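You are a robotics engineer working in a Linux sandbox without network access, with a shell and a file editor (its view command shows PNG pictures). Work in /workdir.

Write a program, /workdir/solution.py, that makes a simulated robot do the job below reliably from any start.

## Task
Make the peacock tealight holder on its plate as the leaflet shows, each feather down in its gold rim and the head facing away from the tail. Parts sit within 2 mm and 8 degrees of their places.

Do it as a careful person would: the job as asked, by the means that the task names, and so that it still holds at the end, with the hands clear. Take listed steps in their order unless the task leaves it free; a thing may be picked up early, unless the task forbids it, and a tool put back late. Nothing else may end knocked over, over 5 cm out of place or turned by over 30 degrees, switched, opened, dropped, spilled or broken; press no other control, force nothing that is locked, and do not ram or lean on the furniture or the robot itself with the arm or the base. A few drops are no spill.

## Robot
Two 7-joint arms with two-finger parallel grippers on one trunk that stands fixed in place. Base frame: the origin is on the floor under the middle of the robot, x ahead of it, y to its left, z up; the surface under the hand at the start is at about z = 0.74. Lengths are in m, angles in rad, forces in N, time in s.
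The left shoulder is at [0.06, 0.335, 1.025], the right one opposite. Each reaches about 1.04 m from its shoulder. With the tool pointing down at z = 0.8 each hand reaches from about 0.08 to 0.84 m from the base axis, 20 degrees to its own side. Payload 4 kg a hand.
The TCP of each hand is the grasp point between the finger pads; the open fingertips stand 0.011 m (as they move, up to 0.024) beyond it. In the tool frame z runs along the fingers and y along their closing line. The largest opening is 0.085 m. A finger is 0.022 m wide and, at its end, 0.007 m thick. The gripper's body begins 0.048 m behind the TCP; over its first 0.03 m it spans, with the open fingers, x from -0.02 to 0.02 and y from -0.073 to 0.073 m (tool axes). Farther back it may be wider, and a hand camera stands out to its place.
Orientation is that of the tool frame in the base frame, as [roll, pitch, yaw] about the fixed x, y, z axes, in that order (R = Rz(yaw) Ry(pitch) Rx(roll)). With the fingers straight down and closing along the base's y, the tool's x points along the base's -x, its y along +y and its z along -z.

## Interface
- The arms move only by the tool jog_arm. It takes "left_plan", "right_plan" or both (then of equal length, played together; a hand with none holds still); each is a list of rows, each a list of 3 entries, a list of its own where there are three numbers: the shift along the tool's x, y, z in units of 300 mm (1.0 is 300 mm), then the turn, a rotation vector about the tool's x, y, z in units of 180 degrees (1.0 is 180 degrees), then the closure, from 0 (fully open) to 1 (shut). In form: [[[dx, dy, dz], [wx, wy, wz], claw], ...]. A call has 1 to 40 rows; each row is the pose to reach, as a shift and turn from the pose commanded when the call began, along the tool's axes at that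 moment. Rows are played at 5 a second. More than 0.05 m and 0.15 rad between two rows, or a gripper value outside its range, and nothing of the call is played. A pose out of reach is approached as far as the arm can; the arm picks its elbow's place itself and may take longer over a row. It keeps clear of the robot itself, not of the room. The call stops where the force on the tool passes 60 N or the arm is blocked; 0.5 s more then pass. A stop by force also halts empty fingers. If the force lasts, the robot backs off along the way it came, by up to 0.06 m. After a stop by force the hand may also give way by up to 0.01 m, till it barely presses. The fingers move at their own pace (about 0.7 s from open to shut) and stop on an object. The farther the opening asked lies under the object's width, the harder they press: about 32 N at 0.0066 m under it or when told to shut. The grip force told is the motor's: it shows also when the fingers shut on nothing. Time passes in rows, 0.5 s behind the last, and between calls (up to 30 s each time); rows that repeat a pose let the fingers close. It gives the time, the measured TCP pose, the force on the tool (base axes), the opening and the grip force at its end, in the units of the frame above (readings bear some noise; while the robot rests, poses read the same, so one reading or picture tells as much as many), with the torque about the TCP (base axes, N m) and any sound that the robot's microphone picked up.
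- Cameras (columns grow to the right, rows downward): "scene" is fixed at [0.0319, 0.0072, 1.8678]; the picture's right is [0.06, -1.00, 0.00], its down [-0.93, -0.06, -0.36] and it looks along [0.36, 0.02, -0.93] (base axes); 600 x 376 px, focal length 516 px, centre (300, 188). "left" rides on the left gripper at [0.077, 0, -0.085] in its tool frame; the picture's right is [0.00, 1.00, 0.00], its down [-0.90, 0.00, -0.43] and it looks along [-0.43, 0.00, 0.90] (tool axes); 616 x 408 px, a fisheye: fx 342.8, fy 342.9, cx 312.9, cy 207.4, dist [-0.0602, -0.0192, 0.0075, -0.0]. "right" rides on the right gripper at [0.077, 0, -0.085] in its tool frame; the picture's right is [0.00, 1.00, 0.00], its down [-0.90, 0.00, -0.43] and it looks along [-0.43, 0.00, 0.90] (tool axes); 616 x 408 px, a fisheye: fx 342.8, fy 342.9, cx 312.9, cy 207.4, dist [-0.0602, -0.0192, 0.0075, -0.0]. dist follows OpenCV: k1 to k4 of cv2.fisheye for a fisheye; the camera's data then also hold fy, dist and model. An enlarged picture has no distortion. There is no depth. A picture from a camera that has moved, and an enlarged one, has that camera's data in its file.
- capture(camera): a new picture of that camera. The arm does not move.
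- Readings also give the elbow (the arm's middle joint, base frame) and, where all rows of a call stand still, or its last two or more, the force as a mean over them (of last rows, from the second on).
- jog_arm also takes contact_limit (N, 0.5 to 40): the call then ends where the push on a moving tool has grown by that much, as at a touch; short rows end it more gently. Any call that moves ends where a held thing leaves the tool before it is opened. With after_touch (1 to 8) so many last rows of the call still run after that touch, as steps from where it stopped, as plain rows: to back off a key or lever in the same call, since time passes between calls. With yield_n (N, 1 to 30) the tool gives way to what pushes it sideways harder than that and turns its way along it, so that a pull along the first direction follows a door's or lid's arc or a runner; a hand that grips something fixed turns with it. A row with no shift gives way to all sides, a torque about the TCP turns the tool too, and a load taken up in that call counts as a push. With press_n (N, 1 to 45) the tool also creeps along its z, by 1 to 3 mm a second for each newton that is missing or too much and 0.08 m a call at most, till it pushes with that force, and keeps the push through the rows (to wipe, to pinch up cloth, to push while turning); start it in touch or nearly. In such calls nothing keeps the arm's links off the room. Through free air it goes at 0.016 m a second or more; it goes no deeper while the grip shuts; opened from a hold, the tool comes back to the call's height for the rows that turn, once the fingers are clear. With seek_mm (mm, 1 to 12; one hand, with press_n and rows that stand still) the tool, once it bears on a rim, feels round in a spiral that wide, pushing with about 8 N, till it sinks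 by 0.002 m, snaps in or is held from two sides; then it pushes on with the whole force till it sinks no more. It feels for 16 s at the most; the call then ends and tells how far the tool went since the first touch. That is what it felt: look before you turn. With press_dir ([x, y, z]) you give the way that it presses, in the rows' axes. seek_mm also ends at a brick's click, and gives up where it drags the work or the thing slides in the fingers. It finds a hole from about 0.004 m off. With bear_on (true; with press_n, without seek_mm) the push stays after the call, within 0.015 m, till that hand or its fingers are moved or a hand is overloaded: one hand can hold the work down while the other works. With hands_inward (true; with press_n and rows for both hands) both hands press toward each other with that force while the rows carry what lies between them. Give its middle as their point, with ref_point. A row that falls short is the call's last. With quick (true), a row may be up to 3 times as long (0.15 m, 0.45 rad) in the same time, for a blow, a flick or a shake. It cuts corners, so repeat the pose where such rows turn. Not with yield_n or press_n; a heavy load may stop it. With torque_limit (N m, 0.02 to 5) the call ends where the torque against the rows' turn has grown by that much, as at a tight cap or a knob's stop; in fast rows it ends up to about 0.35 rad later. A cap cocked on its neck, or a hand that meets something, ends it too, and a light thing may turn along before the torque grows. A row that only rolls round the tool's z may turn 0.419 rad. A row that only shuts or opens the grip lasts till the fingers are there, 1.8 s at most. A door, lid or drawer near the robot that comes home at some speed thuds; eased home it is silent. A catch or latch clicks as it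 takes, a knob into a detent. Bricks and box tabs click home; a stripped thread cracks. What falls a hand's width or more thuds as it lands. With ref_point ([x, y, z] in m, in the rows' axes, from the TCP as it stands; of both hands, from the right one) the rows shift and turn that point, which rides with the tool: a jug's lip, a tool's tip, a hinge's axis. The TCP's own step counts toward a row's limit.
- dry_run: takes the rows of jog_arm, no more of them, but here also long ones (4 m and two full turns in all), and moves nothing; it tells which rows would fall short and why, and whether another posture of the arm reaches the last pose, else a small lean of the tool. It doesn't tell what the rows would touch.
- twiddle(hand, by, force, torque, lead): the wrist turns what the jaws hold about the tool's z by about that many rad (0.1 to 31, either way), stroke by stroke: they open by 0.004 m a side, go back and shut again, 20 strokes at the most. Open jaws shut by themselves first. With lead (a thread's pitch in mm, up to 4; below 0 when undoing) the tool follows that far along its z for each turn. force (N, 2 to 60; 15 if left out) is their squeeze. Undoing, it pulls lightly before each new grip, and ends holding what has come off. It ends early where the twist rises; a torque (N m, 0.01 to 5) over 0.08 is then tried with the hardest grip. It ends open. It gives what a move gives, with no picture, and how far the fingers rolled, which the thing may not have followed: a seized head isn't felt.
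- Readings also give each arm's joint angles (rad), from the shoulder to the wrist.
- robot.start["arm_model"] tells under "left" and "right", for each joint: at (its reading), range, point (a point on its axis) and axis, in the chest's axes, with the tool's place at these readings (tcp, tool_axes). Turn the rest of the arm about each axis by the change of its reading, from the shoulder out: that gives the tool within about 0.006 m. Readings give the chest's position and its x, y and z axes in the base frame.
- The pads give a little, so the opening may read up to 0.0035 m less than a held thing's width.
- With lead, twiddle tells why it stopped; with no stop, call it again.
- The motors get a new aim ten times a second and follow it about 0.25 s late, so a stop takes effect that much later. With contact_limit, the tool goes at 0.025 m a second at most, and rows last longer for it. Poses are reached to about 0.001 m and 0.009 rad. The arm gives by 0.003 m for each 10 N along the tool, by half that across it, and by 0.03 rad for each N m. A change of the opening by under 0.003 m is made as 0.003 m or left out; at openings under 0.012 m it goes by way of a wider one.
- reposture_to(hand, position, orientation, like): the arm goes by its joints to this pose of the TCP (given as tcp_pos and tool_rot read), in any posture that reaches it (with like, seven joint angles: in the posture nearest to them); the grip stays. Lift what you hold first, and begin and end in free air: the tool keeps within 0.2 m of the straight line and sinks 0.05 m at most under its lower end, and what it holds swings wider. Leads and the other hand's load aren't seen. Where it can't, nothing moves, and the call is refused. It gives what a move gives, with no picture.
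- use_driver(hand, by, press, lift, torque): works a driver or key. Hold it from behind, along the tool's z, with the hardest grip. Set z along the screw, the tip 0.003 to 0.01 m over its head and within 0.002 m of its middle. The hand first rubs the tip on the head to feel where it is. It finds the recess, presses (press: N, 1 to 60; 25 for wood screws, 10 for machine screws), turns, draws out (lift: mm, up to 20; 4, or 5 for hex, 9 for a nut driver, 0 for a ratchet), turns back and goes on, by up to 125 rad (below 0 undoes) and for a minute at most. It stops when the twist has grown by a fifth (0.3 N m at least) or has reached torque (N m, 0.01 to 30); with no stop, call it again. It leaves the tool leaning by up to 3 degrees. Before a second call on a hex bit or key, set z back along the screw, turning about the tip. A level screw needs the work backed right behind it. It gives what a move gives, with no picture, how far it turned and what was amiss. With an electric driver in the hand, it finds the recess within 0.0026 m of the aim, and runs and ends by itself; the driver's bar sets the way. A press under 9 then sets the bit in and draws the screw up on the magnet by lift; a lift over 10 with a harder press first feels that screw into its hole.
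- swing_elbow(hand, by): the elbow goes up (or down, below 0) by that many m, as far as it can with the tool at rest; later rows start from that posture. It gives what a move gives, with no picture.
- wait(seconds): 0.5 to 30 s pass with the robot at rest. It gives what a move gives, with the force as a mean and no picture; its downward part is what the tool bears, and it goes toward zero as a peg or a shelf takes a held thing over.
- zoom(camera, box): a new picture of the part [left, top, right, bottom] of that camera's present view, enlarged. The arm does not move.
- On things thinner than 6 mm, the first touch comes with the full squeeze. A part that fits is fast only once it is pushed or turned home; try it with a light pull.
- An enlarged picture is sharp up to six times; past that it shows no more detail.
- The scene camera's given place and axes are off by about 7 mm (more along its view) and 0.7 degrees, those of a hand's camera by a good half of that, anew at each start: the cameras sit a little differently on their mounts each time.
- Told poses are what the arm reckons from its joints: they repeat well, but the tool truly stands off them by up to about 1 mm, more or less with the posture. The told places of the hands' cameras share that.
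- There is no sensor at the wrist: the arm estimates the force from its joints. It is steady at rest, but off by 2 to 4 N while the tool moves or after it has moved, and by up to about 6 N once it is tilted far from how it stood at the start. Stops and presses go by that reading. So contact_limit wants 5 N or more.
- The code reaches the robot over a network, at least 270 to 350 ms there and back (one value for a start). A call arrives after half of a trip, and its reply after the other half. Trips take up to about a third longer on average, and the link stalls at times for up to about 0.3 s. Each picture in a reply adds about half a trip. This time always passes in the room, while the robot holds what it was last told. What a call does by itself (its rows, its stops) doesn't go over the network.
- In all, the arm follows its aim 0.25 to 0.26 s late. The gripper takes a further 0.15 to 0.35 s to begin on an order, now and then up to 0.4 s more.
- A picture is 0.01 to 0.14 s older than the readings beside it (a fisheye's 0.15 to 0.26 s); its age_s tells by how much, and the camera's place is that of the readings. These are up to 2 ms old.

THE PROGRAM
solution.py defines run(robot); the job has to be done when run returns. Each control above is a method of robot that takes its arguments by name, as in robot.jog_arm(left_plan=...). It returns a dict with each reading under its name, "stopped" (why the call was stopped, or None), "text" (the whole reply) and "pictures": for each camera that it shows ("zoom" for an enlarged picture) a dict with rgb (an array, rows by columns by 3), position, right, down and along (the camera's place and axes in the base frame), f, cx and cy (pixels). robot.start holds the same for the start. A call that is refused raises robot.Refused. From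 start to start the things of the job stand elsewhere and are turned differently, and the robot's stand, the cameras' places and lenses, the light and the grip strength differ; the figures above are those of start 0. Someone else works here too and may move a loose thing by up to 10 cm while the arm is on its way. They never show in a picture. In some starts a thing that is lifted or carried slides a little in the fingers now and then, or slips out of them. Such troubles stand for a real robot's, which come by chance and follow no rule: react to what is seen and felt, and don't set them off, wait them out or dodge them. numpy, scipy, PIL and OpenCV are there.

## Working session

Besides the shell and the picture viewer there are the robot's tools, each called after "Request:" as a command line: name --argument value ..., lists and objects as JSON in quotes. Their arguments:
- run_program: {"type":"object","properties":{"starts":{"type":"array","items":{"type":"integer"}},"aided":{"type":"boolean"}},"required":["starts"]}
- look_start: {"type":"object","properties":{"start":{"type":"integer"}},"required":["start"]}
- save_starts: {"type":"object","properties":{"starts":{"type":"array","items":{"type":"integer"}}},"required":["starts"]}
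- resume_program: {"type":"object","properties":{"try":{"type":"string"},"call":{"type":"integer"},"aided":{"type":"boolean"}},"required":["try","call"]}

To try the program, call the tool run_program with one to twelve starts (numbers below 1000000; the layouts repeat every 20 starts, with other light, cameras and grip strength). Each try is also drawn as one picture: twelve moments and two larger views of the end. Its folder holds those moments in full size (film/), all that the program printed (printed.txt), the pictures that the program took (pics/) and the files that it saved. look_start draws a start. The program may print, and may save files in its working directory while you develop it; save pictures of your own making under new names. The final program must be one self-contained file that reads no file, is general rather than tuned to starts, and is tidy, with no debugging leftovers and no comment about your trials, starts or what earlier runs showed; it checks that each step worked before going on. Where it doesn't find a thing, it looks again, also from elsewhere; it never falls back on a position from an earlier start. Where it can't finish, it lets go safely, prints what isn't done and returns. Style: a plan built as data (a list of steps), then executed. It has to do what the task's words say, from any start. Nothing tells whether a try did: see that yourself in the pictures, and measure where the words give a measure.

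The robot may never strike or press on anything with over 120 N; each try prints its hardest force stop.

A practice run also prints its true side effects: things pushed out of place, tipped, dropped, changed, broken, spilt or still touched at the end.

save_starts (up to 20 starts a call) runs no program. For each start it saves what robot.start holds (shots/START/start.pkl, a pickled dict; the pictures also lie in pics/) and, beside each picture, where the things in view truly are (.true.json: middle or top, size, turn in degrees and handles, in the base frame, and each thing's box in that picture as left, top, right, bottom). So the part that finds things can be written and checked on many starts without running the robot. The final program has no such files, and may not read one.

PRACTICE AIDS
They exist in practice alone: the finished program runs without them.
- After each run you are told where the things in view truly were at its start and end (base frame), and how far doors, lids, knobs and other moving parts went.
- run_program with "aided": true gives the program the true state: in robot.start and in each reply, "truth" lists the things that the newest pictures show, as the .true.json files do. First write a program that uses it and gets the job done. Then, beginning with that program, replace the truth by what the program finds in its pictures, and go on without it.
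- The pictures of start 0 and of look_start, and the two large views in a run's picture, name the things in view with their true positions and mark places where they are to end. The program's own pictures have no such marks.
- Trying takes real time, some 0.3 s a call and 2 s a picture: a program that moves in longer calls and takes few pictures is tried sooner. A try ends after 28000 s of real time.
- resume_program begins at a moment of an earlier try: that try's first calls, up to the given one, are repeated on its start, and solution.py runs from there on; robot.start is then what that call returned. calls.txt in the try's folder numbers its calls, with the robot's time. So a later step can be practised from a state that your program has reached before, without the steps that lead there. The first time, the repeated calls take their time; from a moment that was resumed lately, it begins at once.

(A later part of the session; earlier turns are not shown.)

```bash
cd /workdir; wc -l src/*; cat src/00_top* src/10_geometry* src/20_shapes*
```

```text
    26 src/00_top.py
    93 src/10_geometry.py
   312 src/20_shapes.py
   181 src/30_view.py
   177 src/35_fit.py
   175 src/40_arm.py
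   239 src/50_world.py
    92 src/55_route.py
   176 src/60_grasp.py
   107 src/65_examine.py
    37 src/70_plan.py
   482 src/80_builder.py
    36 src/90_run.py
  2133 total
"""Builds the peacock tealight holder with two arms and their hand cameras.

The program surveys the table, calibrates each hand camera on the plate and on its own
fingers, and then works through PLAN. Every part goes through the same loop until a
picture shows it seated: find it, choose a grasp, lift it, measure it in the fingers, and
either put it in its place or lay it down so that the next grasp is a better one.
"""
from dataclasses import dataclass, field
from functools import cached_property
from itertools import product

import cv2
import numpy as np
from scipy.optimize import least_squares
from scipy.spatial import ConvexHull
from scipy.spatial.transform import Rotation

MM = 0.001
DEG = np.pi / 180
UP = np.array([0.0, 0.0, 1.0])


class Trouble(Exception):
    """An attempt did not work out; the step looks again and tries anew."""


# ---------------------------------------------------------------- rigid motions

def pose(rotation=None, position=(0, 0, 0)):
    T = np.eye(4)
    if rotation is not None:
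        T[:3, :3] = rotation
    T[:3, 3] = position
    return T


def shift(x=0.0, y=0.0, z=0.0):
    return pose(None, (x, y, z))


def spin(vector):
    return cv2.Rodrigues(np.asarray(vector, float))[0]


def turn(axis, angle):
    return pose(spin(np.eye(3)["xyz".index(axis)] * angle))


def inv(T):
    return pose(T[:3, :3].T, -T[:3, :3].T @ T[:3, 3])


def moved(T, points):
    return np.asarray(points) @ T[:3, :3].T + T[:3, 3]


def twist(six):
    """The motion given by a shift and a rotation vector."""
    return pose(spin(six[3:]), six[:3])


def untwist(T):
    return np.r_[T[:3, 3], Rotation.from_matrix(T[:3, :3]).as_rotvec()]


def unit(v):
    return v / (np.linalg.norm(v, axis=-1, keepdims=True) + 1e-12)


def span(v):
    return float(np.linalg.norm(v))


def angle_between(a, b):
    return float(np.arctan2(span(np.cross(a, b)), np.dot(a, b)))


def rotation_onto(a, b):
    """The smallest rotation that takes direction a to direction b."""
    return spin(unit(np.cross(a, b)) * angle_between(a, b))


def heading(v):
    return float(np.arctan2(v[1], v[0]))


def raised(T, height):
    return shift(z=height) @ T


def backed(T, distance):
    """The tool drawn back along its own axis."""
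    return T @ shift(z=-distance)


def upright(T):
    """The pose turned the shortest way so that its z points up."""
    return pose(rotation_onto(T[:3, 2], UP) @ T[:3, :3], T[:3, 3])


def lean(T):
    """The angle by which a tool is off pointing down the z of its frame."""
    return angle_between(T[:3, 2], -UP)


def tool_down(position, camera_side):
    """A tool pointing straight down, its camera toward the heading camera_side."""
    return pose(None, position) @ turn("z", camera_side) @ turn("x", np.pi)


def circle(radius, z=0.0, x=0.0, n=40):
    a = np.arange(n) * 2 * np.pi / n
    return np.c_[x + radius * np.cos(a), radius * np.sin(a), np.full(n, z)]


def lattice(xs, ys, zs):
    return np.array(list(product(xs, ys, zs)), float)


# ---------------------------------------------------------------- shapes

def around(points, flat):
    """Evenly spaced points, with their tangents, along those points that make the hull of a flat image of them."""
    corners = points[cv2.convexHull(flat.astype(np.float32), returnPoints=False)[:, 0]]
    sides = np.roll(corners, -1, 0) - corners
    ends = np.cumsum(np.linalg.norm(sides, axis=1))
    stops = np.arange(0.4 * MM, ends[-1], 0.8 * MM)
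    side = np.searchsorted(ends, stops)
    return corners[side] + sides[side] - unit(sides[side]) * (ends[side] - stops)[:, None], unit(sides[side])


class Solid:
    """A union of convex pieces, seen by its silhouette."""

    def __init__(self, *pieces):
        self.pieces = pieces
        self.points = np.vstack(pieces)

    def outline(self, view, T):
        """Points of the silhouette with a tangent and an outward direction, in the solid's frame."""
        cover = view.cover([moved(T, piece) for piece in self.pieces])
        found = []
        for piece in self.pieces:
            points, tangents = around(piece, view.project(moved(T, piece)))
            found.append(np.stack([points, tangents, points - piece.mean(0)]))
        points, tangents, outward = np.concatenate(found, 1)
        pixels, normals = view.across(T, points, tangents, outward)
        free = ~sample(cover, pixels + 2.0 * normals)
        return points[free], tangents[free], outward[free]


class Edges:
    """Sharp edges; with walls, only those whose wall faces away from the camera are used."""

    def __init__(self, points, tangents, outward, walls):
        self.points, self.tangents, self.outward, self.walls = points, tangents, outward, walls

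    def outline(self, view, T):
        away = ((self.points - moved(inv(T), view.eye)) * self.outward).sum(1) > 2 * MM
        used = away | (not self.walls)
        return self.points[used], self.tangents[used], self.outward[used]


@dataclass
class Sunk:
    """A shape of which only what stands above a level can be seen."""
    shape: Solid
    level: float

    def outline(self, view, T):
        outline = self.shape.outline(view, T)
        return [values[moved(T, outline[0])[:, 2] > self.level] for values in outline]


@dataclass
class Squeezed:
    """A soft shape, pressed by a matrix that works in its own frame."""
    shape: Solid
    matrix: np.ndarray

    def outline(self, view, T):
        points, tangents, outward = self.shape.outline(view, T @ self.matrix)
        return moved(self.matrix, points), tangents, outward


def teardrop(radius, tip_radius, length, z, n=32):
    return np.vstack([circle(radius, z, 0, n), circle(tip_radius, z, length, n)])


def feather_shape(radius, length):
    """Origin under the gem, x toward the tip, z through the gem."""
    layers = ((0.7, 0.0), (0.0, 0.9), (0.0, 10.3), (1.35, 11.8))
    return Solid(np.vstack([teardrop(radius - cut, 2.5 - cut, length, z) for cut, z in layers]) * MM)


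def feather_face(radius, length):
    """The edges of a feather's top and of its gem."""
    loops = (teardrop(radius, 2.5, length, 10.3) * MM, circle(0.355 * radius, 11.9) * MM)
    points, tangents = np.concatenate([around(loop, loop[:, :2]) for loop in loops], 1)
    return Edges(points, tangents, np.cross(tangents, UP), walls=False)


def bangle_shape():
    section = ((30.0, 0), (31.1, 2.5), (31.1, 7.5), (30.0, 10), (27.3, 10), (26.6, 8.7), (26.6, 1.3), (27.3, 0))
    cuts = np.stack([circle(r, z, n=40) for r, z in section], 1) * MM
    return Solid(*[np.vstack([cuts[i - 1], cuts[i]]) for i in range(len(cuts))])


def cylinder(radius, height, n=48):
    return np.vstack([circle(radius, 0, n=n), circle(radius, height, n=n)]) * MM


def head_shape():
    """The blue body; origin under the tenon, x toward the beak."""
    sections = ((0.0, 12.6, 9.0, 0), (0.7, 23.8, 11.0, 1), (-0.1, 32.3, 9.3, -11), (-3.1, 44.5, 6.2, -8),
                (-4.1, 55.3, 5.7, 7), (-1.1, 64.4, 5.7, 40), (5.1, 67.4, 4.7, 84), (8.9, 65.3, 3.7, 128))
    cuts = [moved(shift(x, 0, z) @ turn("y", lean * DEG), circle(r, n=20)) * MM for x, z, r, lean in sections]
    return Solid(*[np.vstack(pair) for pair in zip(cuts, cuts[1:])])


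def annulus(outer, inner, z):
    outward = circle(1.0, n=120)
    return Edges(np.vstack([outward * radius + UP * z for radius in (outer, inner)]) * MM,
                 np.cross(UP, np.vstack([outward, outward])), np.vstack([outward, -outward]), walls=False)


def drum(radius, height):
    """The whole top edge of a cylinder, and the side of its foot that faces the camera."""
    ring = circle(1.0, n=100)
    outward = np.vstack([ring, -ring, -ring])
    return Edges(np.vstack([circle(radius, z, n=100) for z in (height, height, 0.3)]) * MM, np.cross(UP, outward), outward, walls=True)


@dataclass(frozen=True)
class Hold:
    """A way to pinch a part: the closing line, the width across it, and the line along which the pads bear."""
    axis: np.ndarray
    width: float
    line: np.ndarray
    cost: float = 0.0
    fussy: float = 0.0      # the cost of each degree by which the tool comes at it from off that line
    leans: tuple = (50, 43, 35, 20, 0)      # in degrees, how far the tool may lean to lay the part down, the best first


def hold(angle, width, low, high, cost=0.0, x=0.0, y=0.0):
    """A hold from the side through the point x, y; the closing line is turned by angle from the part's y."""
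    heights = np.arange(low, high + 0.1)
    return Hold(turn("z", angle * DEG)[:3, 1], width * MM, lattice((x,), (y,), heights) * MM, cost)


@dataclass(frozen=True, eq=False)
class Kind:
    """One sort of part."""
    name: str
    form: str               # "feather", "round" or "head"
    colour: str
    shape: Solid            # what a camera sees in that colour
    body: np.ndarray        # points whose hull is the whole part
    holds: tuple = ()
    detail: tuple = None    # edges and their colour, where these show better than the silhouette
    gaps: tuple = (3.5 * MM, 2 * MM)    # left between each open pad and the part, with much and with little room
    is_ring: bool = False
    face: Edges = None      # edges that show it exactly from above, wherever it lies

    @cached_property
    def middle(self):
        return (self.body.min(0) + self.body.max(0)) / 2

    @cached_property
    def radius(self):
        return float(np.linalg.norm(self.body - self.middle, axis=1).max())

    @property
    def outline(self):
        return self.detail or (self.shape, self.colour)

    @property
    def pieces(self):
        """Convex pieces that cover the whole part."""
        return self.shape.pieces if self.is_ring else [self.body]


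def feather(name, colour, radius, length):
    shape = feather_shape(radius, length)
    holds = [hold(angle, 2 * radius, 1, 10, abs(angle) / 15) for angle in (0, -10, 10, -19, 19)]
    holds.append(hold(90, radius + length + 2.5, 1, 10, 5.0, x=(length + 2.5 - radius) / 2))
    for way in (np.array([-0.45, side * 0.89, 0]) for side in (1, -1)):
        # Held by its faces it is laid down steeply, so that the upper finger is low enough to tip it over.
        line = (way * np.arange(-radius, radius)[:, None] + UP * 6) * MM
        holds.append(Hold(UP, 12.5 * MM, line, 2.0, fussy=0.5, leans=(34, 28, 40, 22)))
    return Kind(name, "feather", colour, shape, shape.points, tuple(holds), face=feather_face(radius, length))


def bangle(name, colour):
    holds = tuple(hold(angle, 62.4, 1, 9) for angle in range(0, 180, 15))
    return Kind(name, "round", colour, bangle_shape(), cylinder(31, 10), holds, gaps=(4 * MM, 2.5 * MM), is_ring=True)


def round_part(name, colour, shape, radius, height, detail=None):
    holds = tuple(hold(angle, 2 * radius, 1, height - 1) for angle in range(0, 180, 15))
    return Kind(name, "round", colour, shape, cylinder(radius, height), holds, detail)


GREEN = feather("small green feather", "green", 8.0, 12.9)
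TEAL = feather("large teal feather", "teal", 12.0, 20.9)
BLUE = feather("large blue feather", "blue", 12.0, 20.9)
PURPLE_BANGLE = bangle("purple bangle", "purple")
GOLD_BANGLE = bangle("gold bangle", "gold")
CUP = round_part("candle cup", "gold", Solid(np.vstack([circle(r, z, n=48) for r, z in ((21.4, 0), (22.2, 1.2), (22.3, 20.5))]) * MM),
                 22.4, 20.5, (annulus(22.3, 20.4, 20.5), "shine"))
TEALIGHT = round_part("tealight", "white", Solid(circle(18.8, 15.6, n=48) * MM), 19, 16, (drum(19, 16), "any"))
TENON = lattice((-6.5, 6.5), (-4.5, 4.5), (0, 12.6)) * MM
CREST = np.array([(-6, 0, 79), (0.6, 0, 81), (7, 0, 79), (16.5, 0, 62)]) * MM
HEAD = Kind("peacock head", "head", "blue", head_shape(), np.vstack([head_shape().points, TENON, CREST]),
            tuple(hold(angle, 22, 19, 29, abs(angle) / 45, x=0.6) for angle in range(-75, 91, 15)), gaps=(9 * MM, 3.5 * MM))
STAND = Kind("wooden stand", "round", "wood", None, cylinder(15, 12))
PARTS = (GREEN, TEAL, BLUE, PURPLE_BANGLE, GOLD_BANGLE, CUP, TEALIGHT, HEAD)

# The plate's frame: origin on its top under the post's axis, x toward the tail.
PLATE_THICKNESS, MAT_THICKNESS = 12 * MM, 11 * MM
RIM_TOP, POST_TOP, SOCKET_TOP = 3 * MM, 30 * MM, 11.1 * MM
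POST_FLOOR, CUP_FLOOR, CUP_HEIGHT = 20.7 * MM, 14.3 * MM, 20.5 * MM
POST = cylinder(26, 30)
INNER_RIMS = [turn("z", a * DEG) @ shift(66 * MM) @ turn("z", np.pi) for a in (-76, -38, 0, 38, 76)]
OUTER_RIMS = [turn("z", a * DEG) @ shift(104 * MM) @ turn("z", np.pi) for a in range(-90, 91, 30)]
RIMS = [(T, 9.5 * MM, 12.9 * MM) for T in INNER_RIMS] + [(T, 13.5 * MM, 20.9 * MM) for T in OUTER_RIMS]
RIM_WALL = 1.45 * MM
SOCKET = shift(-62 * MM) @ turn("z", np.pi)
SOCKET_HOLE, SOCKET_WALL = np.array([7.5, 5.5]) * MM, 3.7 * MM


def plate_outline():
    arc = np.linspace(-98, 98, 40) * DEG
    return np.vstack([125 * np.c_[np.cos(arc), np.sin(arc), 0 * arc], circle(20, 0, -70)]) * MM


def plate_fittings():
    """The gold rims, the post and the socket as convex bodies."""
    rims = [moved(T, np.vstack([teardrop(r + RIM_WALL, 4 * MM + RIM_WALL, length, z) for z in (0, RIM_TOP)]))
            for T, r, length in RIMS]
    x, y = SOCKET_HOLE + SOCKET_WALL
    return rims + [POST, moved(SOCKET, lattice((-x, x), (-y, y), (0, SOCKET_TOP)))]


def plate_edges():
    """The top edges of the gold rims, the post and the socket."""
    points, outward = [], []
    for T, radius, length in RIMS:
        taper = np.arcsin((radius - 4 * MM) / length)
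        normals = circle(1.0, n=int(radius / MM * 3))
        tip = (normals[:, :1] > np.sin(taper))
        wall = np.where(tip, normals * 4 * MM + (length, 0, 0), normals * radius)
        for side, share in product((1, -1), np.linspace(0.1, 0.9, int(length / MM / 2.2))):
            normal = np.array([np.sin(taper), side * np.cos(taper), 0])
            normals = np.vstack([normals, normal])
            wall = np.vstack([wall, normal * (radius + (4 * MM - radius) * share) + (length * share, 0, 0)])
        points += [moved(T, wall + normals * out + UP * RIM_TOP) for out in (0, RIM_WALL)]
        outward += [sign * normals @ T[:3, :3].T for sign in (-1, 1)]
    points.append(circle(25 * MM, POST_TOP, n=72))
    outward.append(circle(1.0, n=72))
    for (wall, sign), axis, side in product(((0, -1), (SOCKET_WALL, 1)), (0, 1), (1, -1)):
        along = np.eye(3)[1 - axis] * (SOCKET_HOLE[1 - axis] + wall) * np.linspace(-0.8, 0.8, 12)[:, None]
        normal = np.eye(3)[axis] * side
        points.append(moved(SOCKET, along + normal * (SOCKET_HOLE[axis] + wall) + UP * SOCKET_TOP))
        outward.append(np.tile(sign * SOCKET[:3, :3] @ normal, (12, 1)))
    outward = np.vstack(outward)
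    return Edges(np.vstack(points), np.cross(UP, outward), outward, walls=True)


PLATE_OUTLINE, PLATE_FITTINGS, PLATE_EDGES = plate_outline(), plate_fittings(), plate_edges()

# The gripper, in the tool frame.
FULL_OPENING, PAD_HALF_WIDTH, PAD_THICKNESS = 0.0853, 11 * MM, 7.5 * MM


def fingertip(opening):
    """How far the fingertips stand beyond the TCP; they swing on links as they close."""
    link, spread = 0.05715, 0.037
    return 0.0107 + np.sqrt(link ** 2 - (spread - (FULL_OPENING - opening) / 2) ** 2) - np.sqrt(link ** 2 - spread ** 2)


def gripper_bodies(opening):
    """Convex bodies that cover the fingers, their links and the palm."""
    tip, bodies = fingertip(opening), [lattice((-0.022, 0.022), (-0.05, 0.05), (-0.046, -0.085))]
    pad = ((11, 0, 0), (11, 7.5, 0), (8, 14, 11), (8, 16, 38), (11, 0, 38))
    link = ((12, -2, 36), (15, 33, 38), (15, 35, 55), (20, -12, 50))
    for side in (1, -1):
        pad_points, link_points = (np.array([(s * x * MM, side * (opening / 2 + y * MM), tip - back * MM)
                                             for x, y, back in corners for s in (1, -1)]) for corners in (pad, link))
        root = lattice((-0.02, 0.02), (side * 0.005, side * 0.073), (-0.08,))
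        bodies += [pad_points, np.vstack([link_points, root])]
    return bodies


def pad_edges(opening):
    """The inner edges and the ends of the pads that the hand camera sees against the room."""
    tip, x = fingertip(opening), PAD_HALF_WIDTH
    share = np.linspace(0, 1, 16)[:, None]
    lines = []
    for side in (1, -1):
        y = side * (opening / 2 - 0.2 * MM)
        lines += [((-x, y, tip - 5 * MM), (-x, y, tip - 30 * MM), (0, -side, 0)),
                  ((-7 * MM, y, tip), (7 * MM, y, tip), (0, 0, 1)),
                  ((x - 1.2 * MM, y + side * 1.5 * MM, tip - 0.6 * MM), (x - 1.2 * MM, y + side * 5.5 * MM, tip - 0.6 * MM), (0, 0, 1))]
    a, b, out = (np.array(column, float)[:, None] for column in zip(*lines))
    return Edges(*[v.reshape(-1, 3) for v in (a + (b - a) * share, unit(b - a) + 0 * share, out + 0 * share)], walls=False)


def finger_points(width, gap):
    """Points on the fingers' ends, from where they stand gap off a part to where they have closed on it."""
    tip, points = fingertip(width), []
    for back, half, thickness in ((0, 9, 7.5), (2.5, 11, 7.5), (7, 11, 8), (11, 10, 14), (18, 11, 14), (26, 11, 15)):
        xs = np.linspace(-half, half, 6 if back < 1 else 2) * MM
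        ys = width / 2 + np.linspace(0.7 * MM, gap + thickness * MM, 4)
        points.append(lattice(xs, np.r_[ys, -ys], (tip - back * MM,)))
    return np.vstack(points)


def hand_points(opening):
    """Points on the rest of the gripper, its camera, the box across from that, and the wrist, with a margin."""
    tip, links = fingertip(opening), opening / 2 + np.array([0, 12, 24, 34]) * MM
    points = [lattice((-0.015, 0, 0.015), np.r_[links, -links], (tip - 0.038, tip - 0.052)),
              lattice((-0.02, 0, 0.02), np.linspace(-0.07, 0.07, 11), (-0.062, -0.078)),
              lattice((-0.02, 0, 0.02), np.linspace(-0.036, 0.036, 7), (-0.046,)),
              lattice(np.linspace(0.05, 0.098, 5), (-0.022, -0.007, 0.007, 0.022), (-0.074, -0.09, -0.11)),
              lattice((-0.03, -0.042, -0.054), (-0.017, -0.006, 0.006, 0.017), (-0.081, -0.094, -0.107, -0.12)),
              lattice((0.055, 0.08), np.linspace(-0.048, 0.048, 7), (-0.135, -0.16))]
    rings = ((0.04, 0.095), (0.04, 0.115), (0.05, 0.14), (0.05, 0.18), (0.05, 0.22), (0.055, 0.26), (0.065, 0.31), (0.065, 0.35))
    return np.vstack(points + [circle(radius, -back, n=20) for radius, back in rings])
```

```bash
cd /workdir; cat src/60_grasp* src/65_examine* src/70_plan*
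```

```text
# ---------------------------------------------------------------- grasps

DRAG_OPENING = 3 * MM


@dataclass
class Grasp:
    hold: Hold
    tool: np.ndarray        # the tool's pose in the part's frame
    settled: np.ndarray     # the same once the fingers have squared the part up
    gap: float              # between each open pad and the part
    cost: float
    seats: bool             # whether it is meant to seat the part, or only to move it


@dataclass
class Load:
    """What a hand holds."""
    kind: Kind
    grasp: Grasp
    pose: np.ndarray        # in the tool frame, as last seen
    taken: np.ndarray = None    # the same, as the fingers closed

    def clearance(self, relief, tool):
        return clearance(relief, tool, self.grasp.hold.width, self.kind.gaps[-1])


def clearance(relief, tool, width, gap):
    """How far the hand, with the fingers anywhere between open and closed, stays clear of things."""
    return min(relief.gap(moved(tool, finger_points(width, gap)), NEAR),
               relief.gap(moved(tool, hand_points(width + 2 * gap)), WIDE) - 2 * MM)


def standoff(kind, grasp):
    """How far the tool draws back from a grasp to be clear of the part."""
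    return fingertip(grasp.hold.width) - moved(inv(grasp.tool), kind.body)[:, 2].min() + 18 * MM


def laid(held, limit):
    """The tool's turn that has its part as nearly upright as a lean within the limit allows."""
    back = unit(np.cross(held[:3, 2], -UP)) * max(lean(held) - limit, 0)
    return pose(spin(back) @ held[:3, :3])


def pinches(kind, hold, frame):
    """Where the tool, turned as the frame, may stand to bear on the hold without snagging; with each place's cost."""
    tips = lattice(np.arange(-6, 7, 3), (0,), np.arange(-8, 12.1, 1)) * MM
    line, body = (moved(inv(frame), points) - tips[:, None] for points in (hold.line, kind.body))
    bearing = ((np.abs(line[..., 0]) < PAD_HALF_WIDTH - 2 * MM) & (line[..., 2] < -0.4 * MM)).sum(1)
    x, y, z = np.abs(body[..., 0]), np.abs(body[..., 1]) - hold.width / 2, body[..., 2]
    snags = (x < 13 * MM) & (z < 0) & (1.5 * MM < y) & (y < 25 * MM)
    snags |= (x < 22 * MM) & ((z < -36 * MM) & (y > -4 * MM) | (z < -43 * MM - fingertip(hold.width)))
    costs = hold.cost + np.abs(tips[:, 0]) / (4 * MM) + 1.5 * np.maximum(6 - bearing, 0) - 0.3 * np.minimum(bearing, 9)
    usable = (bearing >= 4) & ~snags.any(1)
    return tips[usable] - (0, 0, fingertip(hold.width)), costs[usable]


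def tightness(gaps, least, ample):
    """What it costs to pass things so closely."""
    return np.where(gaps > least, 2 * np.maximum(ample - gaps, 0) / MM, np.inf)


def grasps(thing, seat, relief):
    """The grasps on a thing where it lies, cheapest first: those that can seat it, and those that can move it."""
    kind, seating, moving = thing.kind, [], []
    for hold, side, pitch in product(kind.holds, (1, -1), swings(10)):
        y = side * hold.axis
        z = spin(y * pitch) @ unit(hold.line[0] - hold.line[-1])
        frame = pose(np.c_[np.cross(y, z), y, z], hold.line.mean(0))
        if lean(thing.pose @ frame) > 66 * DEG:
            continue
        places, costs = pinches(kind, hold, frame)
        if not len(places):
            continue
        costs = costs + hold.fussy * abs(pitch) / DEG + lean(thing.pose @ frame) / (30 * DEG)
        fingers = finger_points(hold.width, kind.gaps[-1]) + places[:, None]
        up = laid(frame, hold.leans[0] * DEG)[2, :3]
        fall = (moved(inv(frame), kind.body) @ up).min() - (fingers @ up).min(1)
        toppling = max(lean(frame) - 45 * DEG, 0) / (2 * DEG) + tightness(-fall, -np.inf, 1 * MM)
        uses = [(moving, lean(frame) / (30 * DEG) + toppling)]
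        glancing = angle_between(moved(frame, CAMERA[:3, 3] - UP * 0.02), UP)
        if lean(frame) < 52 * DEG and glancing < 62 * DEG:
            gaps = relief.gap(moved(seat @ frame, fingers), NEAR)
            uses.append((seating, (lean(frame) + max(glancing - 40 * DEG, 0)) / (8 * DEG) + tightness(gaps, 0.9 * MM, 1.5 * MM)))
        for (narrowing, gap), roll in product(enumerate(kind.gaps), np.array([0, 12, -12]) * DEG):
            rolled = frame @ turn("x", roll)
            gaps = relief.gap(moved(thing.pose @ rolled, finger_points(hold.width, gap) + places[:, None]), NEAR)
            picking = costs + 3 * narrowing + abs(roll) / (4 * DEG) + tightness(gaps, 0.8 * MM, 2.5 * MM)
            for found, extra in uses:
                best = (picking + extra).argmin()
                if np.isfinite(picking[best] + extra[best]):
                    place = shift(*places[best])
                    found.append(Grasp(hold, rolled @ place, frame @ place, gap, picking[best] + extra[best], found is seating))
    return [sorted(found, key=lambda grasp: grasp.cost) for found in (seating, moving)]


def can_pick(arm, thing, grasp, relief):
    tool, back = thing.pose @ grasp.tool, standoff(thing.kind, grasp)
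    return (all(clearance(relief, backed(tool, part), grasp.hold.width, grasp.gap) > 0.5 * MM for part in np.linspace(0, back, 5))
            and all(map(arm.chain.reaches, (tool, backed(tool, back), raised(tool, 0.03)))))


def dragging_poses(arm, thing, relief):
    """The tool's poses on top of a hemmed-in part, before and after drawing it into the open; None if there are none."""
    body = moved(thing.pose, thing.kind.body)
    top = np.r_[thing.place[:2], body[:, 2].max() + fingertip(DRAG_OPENING)]

    def room(way):
        free = all(relief.gap(body + way * share, 0) > -2.5 * MM for share in (0.25, 0.5, 0.75, 1))
        return free * sum(relief.gap(body + way, margin) > -2.5 * MM for margin in np.arange(2, 26, 2) * MM)

    for way in sorted(filter(room, circle(0.025, n=16)), key=room, reverse=True):
        tools = (tool_down(top + way * share, heading(arm.aim[:3, 0]) + swing) for share in (0, 0.15, 0.3) for swing in swings(15))
        options = ([tool, shift(*way) @ tool, raised(tool, 0.02)] for tool in tools)
        poses = handiest(arm, (poses for poses in options if all(clearance(relief, T, DRAG_OPENING, 0) > 2.5 * MM for T in poses)))
        if poses:
            return poses[:2]
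    return None


def nudging_poses(arm, thing, plate, relief):
    """The tool's poses over the high side of a bangle that has caught on the post, and after pressing that side down."""
    top = moved(thing.pose, thing.kind.body)[:, 2].max() + 1 * MM
    high = unit(-thing.pose[:3, 2] * (1, 1, 0))
    ends = (np.r_[thing.place[:2], top] + 27 * MM * high, plate[:3, 3] + UP * (POST_TOP + 1.5 * MM) + 30 * MM * high)
    options = ([tool_down(end + UP * fingertip(DRAG_OPENING), heading(high) + swing) for end in ends] for swing in swings(45))
    return handiest(arm, (poses for poses in options if all(clearance(relief, T, DRAG_OPENING, 0) > 0 for T in poses)))


def seating_pose(arm, load, seat, relief, least=0.5 * MM):
    """A clear pose of the tool that has its load in the seat, or None; round parts may be turned any way."""
    turns = [0.0]
    if load.kind.form == "round":
        turns = heading(arm.aim[:3, 0]) - heading((seat @ inv(load.pose))[:3, 0]) + swings(15)
    tools = (seat @ turn("z", angle) @ inv(load.pose) for angle in turns)
    poses = handiest(arm, ([tool, raised(tool, 0.06)] for tool in tools if load.clearance(relief, tool) > least))
    return poses[0] if poses else None


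def free_spots(world, kind, near):
    """Spots on the felt with room for a part and the hand, the best first."""
    relief, inset = world.relief(), MAT_HALF - kind.radius - 12 * MM
    spots = moved(world.mat, lattice(*[np.arange(-half, half, 0.01) for half in inset], (0,)))
    room = sum((relief.gap(spots[:, None], kind.radius + margin) > -1 * MM) for margin in np.array([2, 8, 14, 20, 30, 40]) * MM)
    edge = (inset - np.abs(moved(inv(world.mat), spots)[:, :2])).min(1)
    costs = np.linalg.norm(spots - near, axis=1) - 0.07 * room - 3 * np.minimum(edge, 0.04)
    chosen = []
    for spot in spots[room > 0][np.argsort(costs[room > 0])]:
        if all(span(spot - other) > 0.05 for other in chosen):
            chosen.append(spot)
    return chosen


def drawn_aside(tool):
    """The tool moved level toward where it leans, from under a part that it has let go."""
    return pose(None, unit(-tool[:3, 2] * (1, 1, 0)) * 0.022) @ tool


def laying_pose(arm, spots, relief):
    """A clear pose of the tool that has its load on one of the spots, as nearly upright as can be; or None."""
    load, held = arm.load, inv(arm.load.pose)
    fingers = finger_points(load.grasp.hold.width, load.kind.gaps[-1])
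    for limit, spot in product(dict.fromkeys(min(limit * DEG, lean(held)) for limit in load.grasp.hold.leans), spots):
        leaning = laid(held, limit)
        part = moved(leaning @ load.pose, load.kind.body)
        lowest = min(part[:, 2].min(), moved(leaning, fingers)[:, 2].min() - 0.7 * MM)
        leaning = shift(*-part.mean(0)[:2], -lowest) @ leaning
        tools = (shift(*spot) @ turn("z", angle) @ leaning
                 for angle in heading(arm.aim[:3, 0]) - heading(leaning[:3, 0]) + swings(30))
        options = ([tool, drawn_aside(tool), raised(tool, 0.04)] for tool in tools)
        poses = handiest(arm, (poses for poses in options if all(load.clearance(relief, T) > 0.5 * MM for T in poses)))
        if poses:
            return poses[0]
    return None


# ---------------------------------------------------------------- parts seen from close by

CONVINCING, CERTAIN = 0.45, 0.6     # the support from which a fit is believed, and from which it overrules what was expected


def turned_over(kind, T):
    return T @ shift(z=2 * kind.middle[2]) @ turn("x", np.pi)


def hidden_by(world, kind, T, but=None):
    """Gives the mask, for any view, of the fingers and of the things on the plate that are tall enough to hide the part."""
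    heights = moved(T, kind.body)[:, 2]
    level = heights.min() + 4 * MM if kind.is_ring else heights.max() - 4 * MM
    bodies = [moved(world.plate, POST)] + world.seated_bodies(but)
    return lambda view: view.gripper() | view.cover([body for body in bodies if body[:, 2].max() > level])


def fit_part(world, kind, views, start, reach, but=None, **options):
    """Aligns what can be seen of a part's outline."""
    model, colour = kind.outline
    blind = hidden_by(world, kind, start, but)
    if kind.form == "feather" and world.on_plate(start[:3, 3]):
        model = Sunk(model, world.plate[2, 3] + RIM_TOP + 1.5 * MM)
    elif colour == "any" and world.on_plate(start[:3, 3]):
        model, colour = kind.shape, kind.colour     # among the plate's many edges only its colour tells it
    fit = align(model, colour, views, start, reach, blind=blind, **options)
    if colour == "shine" and fit.support < CERTAIN:     # a rim only shines while it is about level
        fit = best_of([fit, align(kind.shape, kind.colour, views, start, reach, blind=blind, **options)])
    return fit


def fit_seated(world, slot, views, seat):
    """The best fit of a slot's part in its seat, or stuck anywhere on the way down to it."""
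    kind, heights = slot.kind, np.arange(0, slot.entry - slot.seat[2, 3] + 2 * MM, 4 * MM)
    level = fit_part(world, kind, views, seat, 3 * MM, slot, give=SLIDING)
    free = best_of(fit_part(world, kind, views, raised(seat, height), 4 * MM, slot) for height in heights)
    if kind.face and max(level.support, free.support) > CONVINCING:
        return best_of(align(kind.face, "any", views, fit.pose, 1 * MM, blind=hidden_by(world, kind, seat, slot))
                       for fit in (level, free))
    return level if free.support < level.support + 0.15 else free


def identify(world, views, thing):
    """The part of the thing's colour that both views show near its place, or None."""
    colour, patches = thing.kind.colour, []
    for view in views:
        contours = view.blobs(colour, ~world.blind(view) & ~world.fixtures(view, colour))
        contours = [c for c in contours if cv2.contourArea(cv2.convexHull(c)) * view.cell ** 2 > 120 * MM ** 2]
        aim = view.project(thing.place).tolist()
        patches.append(sorted(contours, key=lambda c: -cv2.pointPolygonTest(cv2.convexHull(c), aim, True))[:2])
    for contours in product(*patches):
        fits = [(kind, fit_part(world, kind, views, T, 3 * MM)) for kind in PARTS if kind.colour == colour
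                for misfit, T in poses_within(kind, views, contours)[:4] if misfit < 1.6 * MM]
        fits = [(kind, fit) for kind, fit in fits if fit.support > CONVINCING and rests(world, kind, fit.pose)]
        if fits:
            kind, fit = max(fits, key=lambda pair: pair[1].support)
            return Thing(kind, moved(fit.pose, kind.middle), fit.pose, support=fit.support)
    return None


def rests(world, kind, T):
    """Whether a pose has the part at a height where it could lie."""
    return -6 * MM < moved(T, kind.body)[:, 2].min() - world.table < 0.08


def face_up(thing, views):
    """The pose with the feather's gem on its z side, or None if no view shows a face."""
    kind, votes = thing.kind, []
    for view, (sign, T) in product(views, ((1, thing.pose), (-1, turned_over(kind, thing.pose)))):
        gem = moved(T, circle(1.5 * MM, 2 * kind.middle[2], n=12))
        facing = unit(view.eye - gem.mean(0)) @ T[:3, 2]
        if facing > 0.3:
            votes.append(sign * facing * (0.6 - sample(view.map(kind.colour), view.project(gem)).mean()))
    if abs(sum(votes)) < 0.1:
        return None
    return thing.pose if sum(votes) > 0 else turned_over(kind, thing.pose)


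def levelled(world, kind, T):
    """The pose set exactly on the ground if it is nearly so."""
    ground = world.ground(T[:3, 3])
    if angle_between(T[:3, 2], UP) < 4 * DEG and abs(T[2, 3] - ground) < 2 * MM:
        middle = moved(T, kind.middle)
        return pose(upright(T)[:3, :3], (*middle[:2], ground + kind.middle[2])) @ shift(*-kind.middle)
    return T


def measure_load(load, view, sunk_to=0.0, search=False):
    """Fits a held part, in the tool frame, near where it was taken; its height and tilt there count as known."""
    kind = load.kind
    squeeze = np.diag([1, min(view.opening / load.grasp.hold.width, 1), 1, 1])
    shape = kind.outline[0] if kind.outline[1] == "any" else kind.shape
    model = Sunk(Squeezed(shape, inv(load.taken) @ squeeze @ load.taken), sunk_to)
    starts = [view.tool @ load.taken]
    z = starts[0][:3, 2]
    x = unit(np.cross(view.tool[:3, 1], z))
    give = (0.003, 0.001, 1e-5, 1e-4, 1e-4, {"feather": 0.2, "head": 0.02, "round": 1e-4}[kind.form])

    def fit(colour, start, reach):
        return align(model, colour, [view], start, reach, give, View.gripper, axes=np.c_[x, np.cross(z, x), z])

    if search:
        starts.append(fit(kind.colour if kind.form == "round" else "shade", starts[0], 3 * MM).pose)
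    best = best_of(fit("any", start, 1.2 * MM) for start in starts)
    return Fit(inv(view.tool) @ best.pose, best.support)


# ---------------------------------------------------------------- the plan

@dataclass(frozen=True, eq=False)
class Slot:
    """One step of the leaflet: a part and its place, in the plate's frame."""
    kind: Kind
    where: str
    seat: np.ndarray
    entry: float                # the height of the edge that the part has to pass
    drop: float = 0.0           # how far above its seat the fingers have to let it go
    holder: "Slot" = None       # the part that it stands in

    def __str__(self):
        return f"{self.kind.name} {self.where}"

    def holds(self, T):
        """Whether a part at this pose, in the plate's frame, sits in its place."""
        off = inv(self.seat) @ T
        askew = 0.0 if self.kind.form == "round" else abs(heading(off[:3, 0]))
        middle = moved(off, self.kind.middle) - self.kind.middle
        return (span(middle[:2]) < 1.8 * MM and -2.5 * MM < middle[2] < 1.8 * MM
                and angle_between(off[:3, 2], UP) < 5.5 * DEG and askew < 6 * DEG)


CUP_SLOT = Slot(CUP, "in the post", shift(z=POST_FLOOR), POST_TOP)
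PLAN = [
    *[Slot(GREEN, f"in inner rim {n + 1}", INNER_RIMS[n], RIM_TOP) for n in range(5)],
    *[Slot(TEAL, f"in outer rim {n + 1}", OUTER_RIMS[n], RIM_TOP) for n in (0, 2, 4, 6)],
    *[Slot(BLUE, f"in outer rim {n + 1}", OUTER_RIMS[n], RIM_TOP) for n in (1, 3, 5)],
    *[Slot(kind, f"number {n + 1} on the post", shift(z=10 * n * MM), POST_TOP, POST_TOP + (1.5 - 10 * n) * MM)
      for n, kind in enumerate((PURPLE_BANGLE, GOLD_BANGLE, PURPLE_BANGLE))],
    CUP_SLOT,
    Slot(TEALIGHT, "in the cup", shift(z=POST_FLOOR + CUP_FLOOR), POST_FLOOR + CUP_HEIGHT, holder=CUP_SLOT),
    Slot(HEAD, "in its socket", SOCKET, SOCKET_TOP),
]
```

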